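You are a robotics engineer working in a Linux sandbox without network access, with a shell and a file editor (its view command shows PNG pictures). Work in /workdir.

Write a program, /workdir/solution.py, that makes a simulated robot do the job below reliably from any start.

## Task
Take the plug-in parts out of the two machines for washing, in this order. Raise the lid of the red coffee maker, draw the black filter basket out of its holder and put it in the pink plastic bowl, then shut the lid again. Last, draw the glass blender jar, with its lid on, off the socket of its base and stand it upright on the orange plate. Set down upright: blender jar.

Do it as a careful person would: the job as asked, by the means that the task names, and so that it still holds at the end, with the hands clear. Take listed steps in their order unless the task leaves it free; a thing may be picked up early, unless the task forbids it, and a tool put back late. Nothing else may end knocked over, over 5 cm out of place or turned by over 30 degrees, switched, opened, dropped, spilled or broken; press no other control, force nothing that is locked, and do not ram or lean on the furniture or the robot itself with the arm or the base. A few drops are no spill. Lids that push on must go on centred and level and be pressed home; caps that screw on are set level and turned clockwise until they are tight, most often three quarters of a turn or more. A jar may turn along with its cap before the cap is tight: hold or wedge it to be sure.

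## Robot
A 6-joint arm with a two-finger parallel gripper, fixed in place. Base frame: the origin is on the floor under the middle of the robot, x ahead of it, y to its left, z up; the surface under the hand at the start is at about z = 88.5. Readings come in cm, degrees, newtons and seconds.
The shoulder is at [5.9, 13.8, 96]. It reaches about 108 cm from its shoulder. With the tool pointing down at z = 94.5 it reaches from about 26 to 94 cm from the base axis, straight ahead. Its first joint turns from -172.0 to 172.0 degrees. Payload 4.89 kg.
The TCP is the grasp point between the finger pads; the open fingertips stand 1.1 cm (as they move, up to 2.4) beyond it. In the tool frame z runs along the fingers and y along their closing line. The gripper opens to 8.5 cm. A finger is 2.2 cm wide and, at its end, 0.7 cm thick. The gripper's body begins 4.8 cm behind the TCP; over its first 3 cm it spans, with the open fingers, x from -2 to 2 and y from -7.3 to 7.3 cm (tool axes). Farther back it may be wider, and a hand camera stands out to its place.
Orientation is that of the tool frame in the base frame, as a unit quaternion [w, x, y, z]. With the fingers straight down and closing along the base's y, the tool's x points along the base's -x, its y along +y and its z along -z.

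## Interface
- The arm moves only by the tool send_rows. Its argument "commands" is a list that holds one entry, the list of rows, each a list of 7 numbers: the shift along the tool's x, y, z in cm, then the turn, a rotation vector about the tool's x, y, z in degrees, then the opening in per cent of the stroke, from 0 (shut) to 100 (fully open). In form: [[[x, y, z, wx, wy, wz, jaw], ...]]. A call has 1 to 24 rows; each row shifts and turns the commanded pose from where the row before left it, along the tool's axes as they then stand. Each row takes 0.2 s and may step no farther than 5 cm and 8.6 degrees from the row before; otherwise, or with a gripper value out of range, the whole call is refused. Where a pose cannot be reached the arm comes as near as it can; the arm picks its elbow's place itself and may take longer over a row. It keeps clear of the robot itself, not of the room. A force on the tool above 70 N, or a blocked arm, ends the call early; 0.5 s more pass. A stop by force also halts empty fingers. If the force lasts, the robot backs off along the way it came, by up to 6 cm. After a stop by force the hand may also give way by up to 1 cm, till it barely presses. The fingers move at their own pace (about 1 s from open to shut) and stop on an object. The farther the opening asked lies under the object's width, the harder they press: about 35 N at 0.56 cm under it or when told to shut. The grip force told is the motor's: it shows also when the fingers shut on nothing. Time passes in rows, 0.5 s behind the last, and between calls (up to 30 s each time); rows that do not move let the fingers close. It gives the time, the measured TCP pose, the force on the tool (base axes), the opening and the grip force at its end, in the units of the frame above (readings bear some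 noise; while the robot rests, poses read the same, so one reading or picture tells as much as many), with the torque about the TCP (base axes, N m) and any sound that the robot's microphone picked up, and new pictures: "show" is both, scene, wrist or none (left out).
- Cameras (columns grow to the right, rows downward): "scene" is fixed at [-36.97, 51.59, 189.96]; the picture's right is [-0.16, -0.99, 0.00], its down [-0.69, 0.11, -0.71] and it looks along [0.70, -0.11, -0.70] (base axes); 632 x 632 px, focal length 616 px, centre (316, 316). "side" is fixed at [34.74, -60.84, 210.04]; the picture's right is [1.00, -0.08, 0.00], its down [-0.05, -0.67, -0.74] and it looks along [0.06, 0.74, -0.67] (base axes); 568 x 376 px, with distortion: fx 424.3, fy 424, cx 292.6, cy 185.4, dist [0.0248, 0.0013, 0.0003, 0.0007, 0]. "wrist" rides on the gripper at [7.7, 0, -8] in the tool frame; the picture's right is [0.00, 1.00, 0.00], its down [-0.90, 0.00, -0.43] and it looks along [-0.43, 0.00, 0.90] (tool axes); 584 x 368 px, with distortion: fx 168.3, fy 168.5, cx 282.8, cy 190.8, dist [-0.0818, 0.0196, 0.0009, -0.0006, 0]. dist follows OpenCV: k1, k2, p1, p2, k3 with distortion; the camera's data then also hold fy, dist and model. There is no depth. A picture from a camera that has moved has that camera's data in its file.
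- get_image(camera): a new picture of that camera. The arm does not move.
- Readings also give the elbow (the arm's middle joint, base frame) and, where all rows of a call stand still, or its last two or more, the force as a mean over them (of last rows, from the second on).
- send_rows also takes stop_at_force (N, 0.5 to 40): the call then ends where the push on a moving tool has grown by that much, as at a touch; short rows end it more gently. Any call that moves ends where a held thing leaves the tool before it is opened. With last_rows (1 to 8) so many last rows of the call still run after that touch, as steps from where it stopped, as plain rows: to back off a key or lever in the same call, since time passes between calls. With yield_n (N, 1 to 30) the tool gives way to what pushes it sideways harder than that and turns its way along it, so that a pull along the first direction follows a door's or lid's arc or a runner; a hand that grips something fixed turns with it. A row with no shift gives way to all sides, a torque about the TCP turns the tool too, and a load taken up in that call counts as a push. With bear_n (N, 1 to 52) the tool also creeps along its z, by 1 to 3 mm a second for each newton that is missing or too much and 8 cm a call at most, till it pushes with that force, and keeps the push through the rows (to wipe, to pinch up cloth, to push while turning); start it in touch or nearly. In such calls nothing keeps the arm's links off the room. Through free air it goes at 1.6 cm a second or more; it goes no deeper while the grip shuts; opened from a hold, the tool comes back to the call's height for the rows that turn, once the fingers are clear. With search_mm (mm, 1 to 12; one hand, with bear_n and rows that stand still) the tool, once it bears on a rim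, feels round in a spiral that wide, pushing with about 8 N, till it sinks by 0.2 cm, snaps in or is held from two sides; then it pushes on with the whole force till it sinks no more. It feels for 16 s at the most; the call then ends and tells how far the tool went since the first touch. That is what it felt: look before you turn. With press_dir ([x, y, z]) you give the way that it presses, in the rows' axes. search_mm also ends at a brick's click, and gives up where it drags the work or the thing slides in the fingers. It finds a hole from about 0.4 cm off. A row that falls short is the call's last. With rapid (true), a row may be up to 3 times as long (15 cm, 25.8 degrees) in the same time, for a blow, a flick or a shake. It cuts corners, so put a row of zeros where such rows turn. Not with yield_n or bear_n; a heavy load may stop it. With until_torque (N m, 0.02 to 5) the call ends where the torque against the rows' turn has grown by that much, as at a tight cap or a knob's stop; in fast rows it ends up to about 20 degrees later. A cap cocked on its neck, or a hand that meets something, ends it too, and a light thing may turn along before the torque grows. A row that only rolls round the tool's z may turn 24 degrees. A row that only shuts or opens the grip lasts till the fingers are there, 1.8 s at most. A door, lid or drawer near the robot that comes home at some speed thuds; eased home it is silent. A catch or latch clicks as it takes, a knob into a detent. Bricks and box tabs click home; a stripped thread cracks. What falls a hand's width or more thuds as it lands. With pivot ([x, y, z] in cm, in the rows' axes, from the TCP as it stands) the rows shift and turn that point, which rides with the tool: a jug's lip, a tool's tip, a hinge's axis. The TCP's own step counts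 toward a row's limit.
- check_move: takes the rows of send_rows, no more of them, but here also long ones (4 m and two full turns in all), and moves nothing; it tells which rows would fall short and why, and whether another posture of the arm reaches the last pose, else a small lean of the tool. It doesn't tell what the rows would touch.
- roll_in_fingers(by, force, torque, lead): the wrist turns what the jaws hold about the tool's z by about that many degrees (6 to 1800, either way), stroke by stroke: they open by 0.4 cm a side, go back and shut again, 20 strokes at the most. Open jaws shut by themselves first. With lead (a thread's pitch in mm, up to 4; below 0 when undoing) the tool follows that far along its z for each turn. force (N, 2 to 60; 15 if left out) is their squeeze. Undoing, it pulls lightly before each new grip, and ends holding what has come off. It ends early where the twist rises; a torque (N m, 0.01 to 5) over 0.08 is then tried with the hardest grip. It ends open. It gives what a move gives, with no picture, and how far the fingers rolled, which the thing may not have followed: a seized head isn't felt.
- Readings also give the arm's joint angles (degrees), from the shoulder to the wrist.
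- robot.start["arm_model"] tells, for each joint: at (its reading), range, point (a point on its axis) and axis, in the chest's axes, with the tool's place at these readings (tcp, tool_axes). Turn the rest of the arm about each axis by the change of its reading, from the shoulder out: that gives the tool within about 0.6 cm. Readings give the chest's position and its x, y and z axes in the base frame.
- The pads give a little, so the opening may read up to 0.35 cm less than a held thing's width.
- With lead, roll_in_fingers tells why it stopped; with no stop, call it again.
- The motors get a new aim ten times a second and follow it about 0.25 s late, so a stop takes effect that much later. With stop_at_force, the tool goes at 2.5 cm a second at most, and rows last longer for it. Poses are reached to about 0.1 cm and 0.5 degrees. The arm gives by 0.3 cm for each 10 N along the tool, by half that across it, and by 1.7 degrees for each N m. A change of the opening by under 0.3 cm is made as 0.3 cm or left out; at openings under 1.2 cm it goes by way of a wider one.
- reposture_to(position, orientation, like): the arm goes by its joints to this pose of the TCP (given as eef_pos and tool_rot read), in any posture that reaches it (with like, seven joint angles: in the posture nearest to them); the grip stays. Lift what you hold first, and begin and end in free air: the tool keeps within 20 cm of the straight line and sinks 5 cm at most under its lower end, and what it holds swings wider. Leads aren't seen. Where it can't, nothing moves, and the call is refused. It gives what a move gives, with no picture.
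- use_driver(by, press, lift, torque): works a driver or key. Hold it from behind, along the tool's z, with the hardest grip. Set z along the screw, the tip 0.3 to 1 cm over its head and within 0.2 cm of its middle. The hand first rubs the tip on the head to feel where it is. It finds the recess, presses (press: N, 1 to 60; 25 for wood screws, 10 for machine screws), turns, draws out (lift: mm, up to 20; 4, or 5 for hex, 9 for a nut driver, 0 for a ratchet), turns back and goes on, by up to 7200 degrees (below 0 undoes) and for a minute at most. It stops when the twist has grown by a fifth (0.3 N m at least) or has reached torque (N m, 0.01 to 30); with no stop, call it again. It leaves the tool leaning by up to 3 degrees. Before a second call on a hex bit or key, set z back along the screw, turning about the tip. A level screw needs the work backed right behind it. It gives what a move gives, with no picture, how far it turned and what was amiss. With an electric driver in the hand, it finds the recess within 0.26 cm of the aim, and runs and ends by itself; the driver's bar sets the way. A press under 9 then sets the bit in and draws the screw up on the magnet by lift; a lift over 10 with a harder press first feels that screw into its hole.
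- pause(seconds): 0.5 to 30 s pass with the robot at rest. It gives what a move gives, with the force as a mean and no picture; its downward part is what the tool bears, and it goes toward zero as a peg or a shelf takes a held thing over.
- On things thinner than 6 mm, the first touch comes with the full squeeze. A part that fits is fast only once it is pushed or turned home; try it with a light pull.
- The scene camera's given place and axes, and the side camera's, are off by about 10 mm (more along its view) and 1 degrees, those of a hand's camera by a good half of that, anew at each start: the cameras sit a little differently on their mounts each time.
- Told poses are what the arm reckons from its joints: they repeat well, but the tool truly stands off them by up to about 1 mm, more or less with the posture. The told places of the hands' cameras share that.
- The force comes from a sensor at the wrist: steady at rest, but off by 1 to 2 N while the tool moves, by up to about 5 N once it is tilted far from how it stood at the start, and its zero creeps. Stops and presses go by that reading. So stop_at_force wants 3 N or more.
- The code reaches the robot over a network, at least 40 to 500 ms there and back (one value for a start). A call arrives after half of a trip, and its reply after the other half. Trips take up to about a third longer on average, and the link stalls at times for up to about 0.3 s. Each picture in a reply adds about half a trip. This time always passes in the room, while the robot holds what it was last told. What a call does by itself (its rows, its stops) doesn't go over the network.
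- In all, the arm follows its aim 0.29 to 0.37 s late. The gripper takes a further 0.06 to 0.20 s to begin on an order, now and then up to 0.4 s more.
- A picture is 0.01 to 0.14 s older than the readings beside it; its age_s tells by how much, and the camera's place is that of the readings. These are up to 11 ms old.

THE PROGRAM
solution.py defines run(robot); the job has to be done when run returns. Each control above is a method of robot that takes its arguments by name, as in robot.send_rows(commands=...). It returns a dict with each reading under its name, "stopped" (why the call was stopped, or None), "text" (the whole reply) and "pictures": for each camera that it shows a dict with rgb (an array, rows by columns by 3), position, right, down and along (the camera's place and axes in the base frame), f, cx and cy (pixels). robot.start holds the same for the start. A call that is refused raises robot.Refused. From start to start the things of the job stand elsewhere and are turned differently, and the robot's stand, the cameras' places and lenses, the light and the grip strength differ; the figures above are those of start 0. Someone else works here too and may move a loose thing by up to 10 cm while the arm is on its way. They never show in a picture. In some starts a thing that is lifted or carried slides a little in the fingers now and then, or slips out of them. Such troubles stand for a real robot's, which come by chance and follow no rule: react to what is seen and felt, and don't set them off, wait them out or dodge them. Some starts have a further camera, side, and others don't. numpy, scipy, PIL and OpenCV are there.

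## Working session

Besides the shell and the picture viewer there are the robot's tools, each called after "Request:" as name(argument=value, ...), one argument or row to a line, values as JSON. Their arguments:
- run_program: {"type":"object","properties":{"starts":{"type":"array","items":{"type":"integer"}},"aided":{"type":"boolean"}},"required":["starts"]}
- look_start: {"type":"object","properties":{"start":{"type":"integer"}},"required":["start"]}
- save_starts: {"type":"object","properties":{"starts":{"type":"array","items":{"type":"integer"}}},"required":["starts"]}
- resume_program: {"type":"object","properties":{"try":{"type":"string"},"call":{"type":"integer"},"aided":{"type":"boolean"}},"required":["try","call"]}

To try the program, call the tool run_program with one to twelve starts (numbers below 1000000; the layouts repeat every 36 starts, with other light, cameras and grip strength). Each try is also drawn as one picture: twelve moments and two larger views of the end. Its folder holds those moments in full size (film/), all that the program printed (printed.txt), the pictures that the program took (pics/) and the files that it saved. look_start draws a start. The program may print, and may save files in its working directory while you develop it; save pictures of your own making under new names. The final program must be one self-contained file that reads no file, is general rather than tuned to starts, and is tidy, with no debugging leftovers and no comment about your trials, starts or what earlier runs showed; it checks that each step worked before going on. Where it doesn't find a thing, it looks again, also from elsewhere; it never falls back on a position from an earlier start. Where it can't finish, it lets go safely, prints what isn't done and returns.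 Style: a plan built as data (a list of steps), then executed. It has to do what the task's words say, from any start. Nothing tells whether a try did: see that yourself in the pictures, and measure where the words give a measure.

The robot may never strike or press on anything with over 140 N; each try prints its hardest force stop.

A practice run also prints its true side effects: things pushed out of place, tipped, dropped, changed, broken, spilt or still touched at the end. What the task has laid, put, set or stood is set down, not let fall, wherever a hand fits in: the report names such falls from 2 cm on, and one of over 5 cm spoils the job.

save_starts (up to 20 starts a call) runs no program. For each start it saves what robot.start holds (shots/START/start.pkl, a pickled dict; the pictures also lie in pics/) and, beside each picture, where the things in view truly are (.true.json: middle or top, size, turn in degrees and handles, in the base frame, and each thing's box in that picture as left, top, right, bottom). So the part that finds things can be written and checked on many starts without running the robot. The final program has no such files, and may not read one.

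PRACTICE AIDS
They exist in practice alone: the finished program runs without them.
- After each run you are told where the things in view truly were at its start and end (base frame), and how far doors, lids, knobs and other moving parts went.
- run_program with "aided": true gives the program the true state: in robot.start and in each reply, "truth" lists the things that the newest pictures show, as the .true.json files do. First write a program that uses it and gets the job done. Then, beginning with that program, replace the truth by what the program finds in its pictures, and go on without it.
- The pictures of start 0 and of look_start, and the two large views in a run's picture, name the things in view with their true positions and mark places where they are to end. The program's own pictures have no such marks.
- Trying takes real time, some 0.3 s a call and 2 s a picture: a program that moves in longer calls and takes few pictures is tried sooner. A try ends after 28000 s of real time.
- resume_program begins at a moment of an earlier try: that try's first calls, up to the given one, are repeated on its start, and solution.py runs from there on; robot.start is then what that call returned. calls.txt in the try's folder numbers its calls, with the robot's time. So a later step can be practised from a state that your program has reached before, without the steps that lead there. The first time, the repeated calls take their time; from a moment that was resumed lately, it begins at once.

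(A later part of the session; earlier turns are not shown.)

View /workdir/runs/037_start72025/film.png

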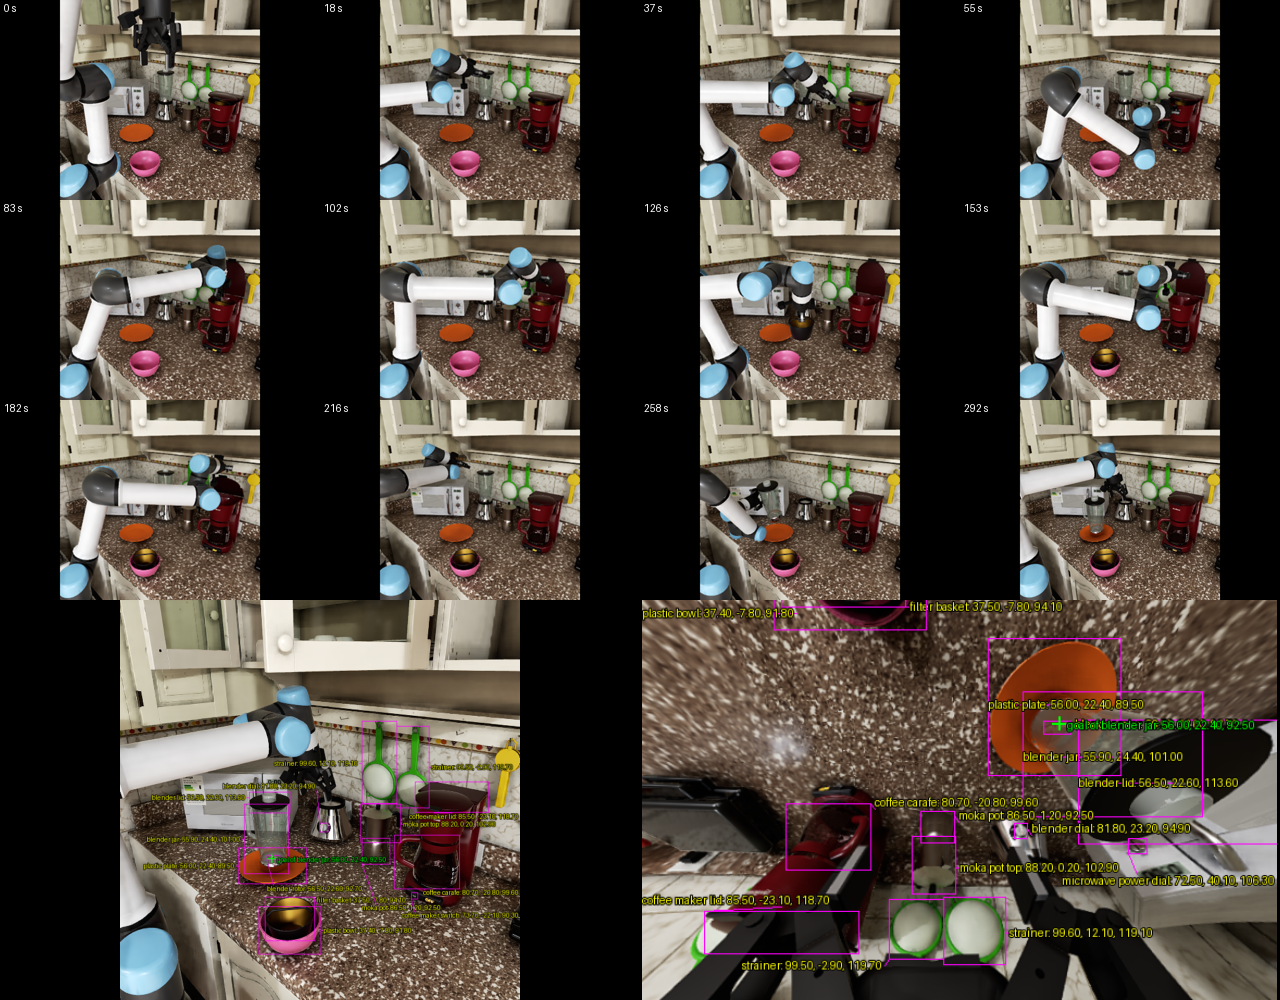

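```bash
cd /workdir && dev/build.sh final && awk 'length>120' solution.py | wc -l && python -m pyflakes solution.py 2>&1 | head; grep -n -i -E "start [0-9]|trial|earlier run|debug|open\(|pickle|truth" solution.py; cp solution.py dev/final_v38.py; cat src/b_camera.py src/c_shapes.py
```

```text
1199 solution.py
0
python3.13: No module named pyflakes
# ---------------------------------------------------------------- pictures

class View:
    """A picture of the wrist camera, split into the colour layers that tell the things apart."""

    def __init__(self, picture):
        self.told_place = np.array(picture["position"], float)
        told = np.column_stack([picture["right"], picture["down"], picture["along"]])
        self.told_axes = Rotation.from_matrix(told).as_matrix()
        self.focal = np.array([picture["f"], picture.get("fy", picture["f"])], float)
        self.centre = np.array([picture["cx"], picture["cy"]], float) - 0.5
        self.dist = np.array(picture.get("dist", np.zeros(5)), float)
        self.shift(np.zeros(6))
        self.rgb = np.asarray(picture["rgb"], np.uint8)
        self.clear = self.beside_gripper()
        self.layers = self.split()
        self.marks = None

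    def shift(self, offset):
        """Put the camera off its told place by [x, y, z, turns about x, y, z] in its own axes."""
        self.place = self.told_place + self.told_axes @ offset[:3]
        self.axes = self.told_axes @ Rotation.from_rotvec(np.radians(offset[3:])).as_matrix()

    def beside_gripper(self):
        rows, columns = np.indices(self.rgb.shape[:2])
        x = (columns - self.centre[0]) / self.focal[0]
        y = (rows - self.centre[1]) / self.focal[1]
        return (y < 0.11) | (np.abs(x) > 0.5 + 1.15 * y)

    def split(self):
        r, g, b = cv2.split(cv2.GaussianBlur(self.rgb.astype(np.float32), (0, 0), 0.7))
        excess = np.maximum(r - np.minimum(g, b), 0)
        purity, hue = excess / (r + 6), (b - g) / (excess + 3)
        layers = {
            "red": ramp(purity, 0.42, 0.62) * ramp(hue, -0.22, -0.12) * ramp(hue, 0.24, 0.14),
            "pink": ramp(purity, 0.25, 0.42) * ramp(hue, 0.07, 0.15) * ramp(hue, 1.1, 0.9),
            "orange": ramp(purity, 0.55, 0.72) * ramp(hue, -0.72, -0.6) * ramp(hue, -0.09, -0.17),
            "dark": -np.log((r + g + b) / 3 + 10),
            "cool": np.minimum(np.log((g + 10) / (r + 10)), 0.2) / 0.06,
        }
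        return {name: np.where(self.clear, layer, np.nan).astype(np.float32)
                for name, layer in layers.items()}

    def project(self, points):
        local = (points - self.place) @ self.axes
        depth = np.maximum(local[..., 2], 1e-3)
        x, y = local[..., 0] / depth, local[..., 1] / depth
        r2 = np.minimum(x * x + y * y, 9)
        k1, k2, p1, p2, k3 = self.dist
        gain = 1 + r2 * (k1 + r2 * (k2 + r2 * k3))
        bent = np.stack([x * gain + 2 * p1 * x * y + p2 * (r2 + 2 * x * x),
                         y * gain + 2 * p2 * x * y + p1 * (r2 + 2 * y * y)], axis=-1)
        return bent * self.focal + self.centre

    def rays(self, pixels):
        """Directions of these pixels in the camera's own axes."""
        matrix = np.diag([*self.focal, 1.0])
        matrix[:2, 2] = self.centre
        flat = cv2.undistortPointsIter(np.reshape(pixels, (-1, 1, 2)), matrix, self.dist, None, None,
                                       (cv2.TERM_CRITERIA_COUNT, 30, 0)).reshape(-1, 2)
        return unit(np.column_stack([flat, np.ones(len(flat))]))

    def sample(self, layer, points):
        """The layer's values at points in the room; NaN where the picture doesn't show them."""
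        pixels = np.clip(self.project(points), -9, 9999)
        return map_coordinates(self.layers[layer], [pixels[..., 1], pixels[..., 0]],
                               order=1, cval=np.nan, prefilter=False)

    def contrast(self, layer, inside, outside, full=1.0):
        """By how much the layer is stronger at the inside points than at their partners outside."""
        return np.clip((self.sample(layer, inside) - self.sample(layer, outside)) / full, -1, 1)

    def landmarks(self):
        """Pixel directions and descriptors of the picture's distinct spots."""
        if self.marks is None:
            grey = cv2.cvtColor(self.rgb, cv2.COLOR_RGB2GRAY)
            finder = cv2.SIFT_create(contrastThreshold=0.02, enable_precise_upscale=True)
            spots, descriptors = finder.detectAndCompute(grey, self.clear.astype(np.uint8))
            enough = len(spots) > 1
            self.marks = (self.rays([s.pt for s in spots]), descriptors) if enough else ()
        return self.marks


def ray_miss(first, second, rays_first, rays_second):
    """By how many pixels matched rays of two views miss each other."""
    a, b = rays_first @ first.axes.T, rays_second @ second.axes.T
    base = unit(second.place - first.place)
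    across_a, across_b = np.cross(base, a), np.cross(base, b)
    spread = np.sqrt(np.sum(across_a ** 2 + across_b ** 2, axis=1))
    return first.focal[0] * np.sum(across_a * b, axis=1) / spread


def mount_offset(views):
    """How the wrist camera sits off its told place: so that the rays of matched spots meet."""
    pairs = []
    for i, first in enumerate(views):
        for second in views[:i]:
            apart = np.linalg.norm(first.place - second.place)
            if not (2 < apart < 45 and first.landmarks() and second.landmarks()):
                continue
            (rays_a, marks_a), (rays_b, marks_b) = first.landmarks(), second.landmarks()
            found = [best for best, next_best in cv2.BFMatcher().knnMatch(marks_a, marks_b, k=2)
                     if best.distance < 0.75 * next_best.distance]
            a, b = rays_a[[m.queryIdx for m in found]], rays_b[[m.trainIdx for m in found]]
            near = np.abs(ray_miss(first, second, a, b)) < 5
            pairs.append((first, second, a[near], b[near]))

    def misses(offset):
        for view in views:
            view.shift(offset)
        return np.concatenate([ray_miss(*pair) / 0.4 for pair in pairs] + [offset / 0.5])

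    offset = least_squares(misses, np.zeros(6), loss="cauchy").x
    misses(offset)
    return offset


# ---------------------------------------------------------------- shapes of the things

COUNTER = 88.5
HOLDER_Z, HOLDER_RADIUS = (109.5, 118.0), (5.7, 7.25)
LOGO_Z = 114.8
HINGE_BACK, HINGE_Z = 12.46, 118.8
LID_RADIUS, TAB_END, TAB_WIDTH = 7.9, 21.7, 4.2
BAIL_Z, BAIL_HEIGHT = 117.4, 9.2
BOWL_RADIUS, BOWL_Z, BOWL_FLOOR = 7.7, 94.8, 89.2
PLATE_RADIUS, PLATE_Z, PLATE_FLOOR = 11.6, 90.3, 89.1
JAR_FOOT_Z = 102.0
JAR_WALL_Z, JAR_WALL_RADIUS = (106.0, 124.0), (4.45, 5.85)
JAR_LID_Z, JAR_LID_RADIUS = 125.9, 6.5
COLLAR_Z, COLLAR_RADIUS = 102.4, 5.7
BAR_RADIUS = 9.4

# A cue pairs points just inside and just outside an edge of a round thing. Each point is
# (radius, angle from the side that faces the camera, height); 90 degrees is the silhouette.
Cue = namedtuple("Cue", "layer inside outside")
FLANKS = np.array([[-90.0], [90.0]])
ALL_ROUND = np.arange(0.0, 360.0, 10.0)
NEAR_SIDE = np.arange(-60.0, 61.0, 20.0)


def edge(layer, radius, angles, z, gap):
    return Cue(layer, (radius - gap, angles, z), (radius + gap, angles, z))


def bowl_shape(gap):
    return [edge("pink", BOWL_RADIUS, ALL_ROUND, BOWL_Z, gap)]


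def filled_bowl_shape(gap):
    return [Cue("pink", (BOWL_RADIUS - min(gap, 0.45), ALL_ROUND, BOWL_Z), (BOWL_RADIUS + gap, ALL_ROUND, BOWL_Z))]


def plate_shape(gap):
    return [edge("orange", PLATE_RADIUS, ALL_ROUND, PLATE_Z, gap)]


def holder_shape(gap):
    z = np.linspace(110.0, 117.0, 8)
    front = np.interp(116.5, HOLDER_Z, HOLDER_RADIUS)
    return [edge("red", np.interp(z, HOLDER_Z, HOLDER_RADIUS), FLANKS, z, gap),
            Cue("red", (front, NEAR_SIDE, 116.5), (0.0, NEAR_SIDE, 124.0))]


def jar_shape(gap, foot=JAR_FOOT_Z):
    drop = JAR_FOOT_Z - foot
    z, lid = np.linspace(113.0, 122.0, 7), JAR_LID_Z - drop
    return [edge("cool", np.interp(z, JAR_WALL_Z, JAR_WALL_RADIUS), FLANKS, z - drop, gap),
            edge("dark", JAR_LID_RADIUS, FLANKS, lid + np.array([-0.15, 0.15]), gap),
            Cue("dark", (JAR_LID_RADIUS - 0.5, NEAR_SIDE, lid), (JAR_LID_RADIUS, NEAR_SIDE, lid - 3)),
            Cue("dark", (JAR_LID_RADIUS - 0.5, NEAR_SIDE, lid), (JAR_LID_RADIUS, NEAR_SIDE + 180, lid + 1.5))]


def standing_jar_shape(gap):
    return jar_shape(gap, PLATE_FLOOR)


def blender_shape(gap):
    collar = (COLLAR_RADIUS, NEAR_SIDE, COLLAR_Z)
    return jar_shape(gap) + [Cue("dark", collar, (COLLAR_RADIUS - 1.5, NEAR_SIDE, COLLAR_Z + 3))]


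def round_points(view, middles, spec):
    radius, angle, z = (a.ravel() for a in np.broadcast_arrays(*spec))
    away = level(view.place - middles)
    distance = np.linalg.norm(away, axis=1, keepdims=True) + 1e-6
    narrowing = np.degrees(np.arcsin(np.minimum(radius / distance, 0.5)))
    around = bearing(away)[:, None] + angle - np.sin(np.radians(angle)) * narrowing
    return middles[:, None] + radius[:, None] * heading(around) + z[:, None] * UP


def pooled(contrasts, views_needed):
    """Mean over views and points; what is seen in fewer views than needed counts for less."""
    stack = np.stack(contrasts)
    seen = np.sum(np.isfinite(stack), axis=(0, 2))
    return np.nansum(stack, axis=(0, 2)) / np.maximum(seen, views_needed * stack.shape[2])


def fit_of(shape, views, middles, gap, views_needed):
    return np.mean([pooled([view.contrast(cue.layer, round_points(view, middles, cue.inside),
                                          round_points(view, middles, cue.outside))
                            for view in views], views_needed) for cue in shape(gap)], axis=0)


def peak(candidates, scores):
    """The middle of the best candidates, and the best score."""
    best = np.max(scores)
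    weights = np.maximum(scores - (best - 0.03 * abs(best) - 1e-9), 0)
    return np.average(candidates, axis=0, weights=weights), best


def locate(shape, views, middle, reach, views_needed=1.0):
    """Where within reach of the middle the round shape fits the views best, and how well (0 to 1)."""
    def fits(middles, gap):
        return fit_of(shape, views, middles, gap, views_needed)

    middles = grid(level(np.asarray(middle, float)), reach, 2.0)
    best, *runners_up = middles[np.argsort(-fits(middles, 2.0))[:60]]
    middles = np.vstack([grid(best, 6.0, 0.5), *(grid(place, 1.0, 0.5) for place in runners_up)])
    middles = grid(middles[np.argmax(fits(middles, 1.0))], 1.0, 0.1)
    middle, _ = peak(middles, fits(middles, 0.35))
    return middle, fits(middle[None], 1.0)[0]


def bowl_is_covered(view, middle):
    """Whether the inside of the bowl is in the picture and shows no pink."""
    inside = np.vstack([middle + radius * heading(ALL_ROUND) + BOWL_Z * UP for radius in (1.5, 3.0, 4.0)])
    return np.mean(view.sample("pink", inside) < 0.2) > 0.85


def logo_side(views, axis):
    """The bearing of the white logo on the holder's front, and how clearly it shows."""
    def on_holder(angles, z):
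        return axis + np.interp(z, HOLDER_Z, HOLDER_RADIUS) * heading(angles) + z * UP

    def fit(view, sides):
        letters, ends = sides[:, None] + steps(16, 4), sides[:, None] + np.array([-23, 23])
        band = np.minimum(*(view.contrast("red", on_holder(letters, LOGO_Z + rise), on_holder(letters, LOGO_Z))
                            for rise in (-1.4, 1.4)))
        band = np.hstack([band, view.contrast("red", on_holder(ends, LOGO_Z),
                                              on_holder(sides[:, None] + np.array([-15, 15]), LOGO_Z))])
        facing = np.abs(wrap(sides - bearing(view.place - axis))) < 45
        return np.where(facing[:, None], band, np.nan)

    sides = bearing(views[-1].place - axis) + steps(90, 0.5)
    return peak(sides, pooled([fit(view, sides) for view in views], 1.0))


def bar_fit(views, bars):
    """How well an upright glass bar at each of these places fits the views."""
    spine = bars[:, None] + np.linspace(113.0, 121.0, 17)[:, None] * UP
    fits = []
    for view in views:
        side = np.cross(UP, unit(level(bars - view.place)))[:, None]
        flanks = [pooled([view.contrast("cool", spine + way * 0.45 * side, spine + way * 1.2 * side)], 0.6)
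                  for way in (-1, 1)]
        fits.append(np.minimum(*flanks) + 0.25 * (flanks[0] + flanks[1]))
    return np.mean(fits, axis=0) / 1.5


def handle_side(views, axis):
    """The bearing of the jar's handle from its axis, and how clearly it shows."""
    sides = np.arange(0.0, 360.0, 2.0)
    rough = sides[np.argmax(bar_fit(views, axis + BAR_RADIUS * heading(sides)))]
    sides = rough + steps(8, 0.25)
    return peak(sides, bar_fit(views, axis + BAR_RADIUS * heading(sides)))


def bail_lie(views, axis):
    """The direction of the basket's bail across the holder (0 to 180), and how clearly it shows."""
    angles, offsets = (a.ravel() for a in np.meshgrid(np.arange(0.0, 180.0, 1.0), steps(0.6, 0.15)))
    along, across = heading(angles)[:, None], heading(angles + 90)[:, None]
    spine = axis + BAIL_Z * UP + offsets[:, None, None] * across + steps(3.5, 0.25)[:, None] * along
    flanks = [pooled([view.contrast("cool", spine, spine + way * 0.8 * across, 7) for view in views], 0.5)
              for way in (-1, 1)]
    doubled, fit = peak(heading(2 * angles), np.minimum(*flanks))
    return bearing(doubled) / 2 % 180, fit


class CoffeeMaker:
    """The machine's pose: the axis of its holder, and the heading from its front to its hinge."""

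    def __init__(self, axis, yaw):
        self.axis, self.yaw = axis, yaw
        self.back, self.left = heading(yaw), heading(yaw + 90)

    def ahead(self, distance, z):
        return self.axis - distance * self.back + z * UP

    def on_lid(self, angle, along, above=0.0, aside=0.0):
        """A point that rides with the lid when it is raised by this angle, measured from the hinge."""
        angle, along, above, aside = (np.asarray(a, float)[..., None] for a in (angle, along, above, aside))
        cos, sin = np.cos(np.radians(angle)), np.sin(np.radians(angle))
        return (self.ahead(-HINGE_BACK, HINGE_Z) + along * (sin * UP - cos * self.back)
                + above * (cos * UP + sin * self.back) + aside * self.left)

    def raised_lid(self, view):
        """The angle and sideways offset at which a raised lid fits the view best."""
        def outline(gap):
            rim = heading(np.concatenate([np.arange(25.0, 91.0, 5.0), -np.arange(25.0, 91.0, 5.0)]))
            disc = [HINGE_BACK, 0] + (LID_RADIUS + gap) * rim[:, :2]
            tab_end = [(TAB_END + gap, aside) for aside in steps(1.5, 0.5)]
            tab_sides = [(TAB_END - back, way * (TAB_WIDTH / 2 + gap)) for back in (0.4, 0.9) for way in (-1, 1)]
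            return np.vstack([disc, tab_end, tab_sides]).T

        angles, offsets = (a.reshape(-1, 1) for a in np.meshgrid(np.arange(25.0, 90.0, 0.5), steps(1.5, 0.1)))
        inside, outside = (self.on_lid(angles, along, 0, aside + offsets)
                           for along, aside in (outline(-0.3), outline(0.3)))
        fits = pooled([view.contrast("dark", inside, outside, 1.5)], 0.8)
        return peak(np.hstack([angles, offsets]), fits)[0]

    def lid_shows(self, view, angle):
        """Whether the view is darker where the lid would be at this angle than beside it."""
        along = np.arange(12.0, 20.0)[:, None]
        face, wall = (view.sample("dark", self.on_lid(angle, along, 0, aside)) for aside in (steps(3, 1), [-10, 10]))
        return np.nanmedian(face) - np.nanmedian(wall) > 0.3
```

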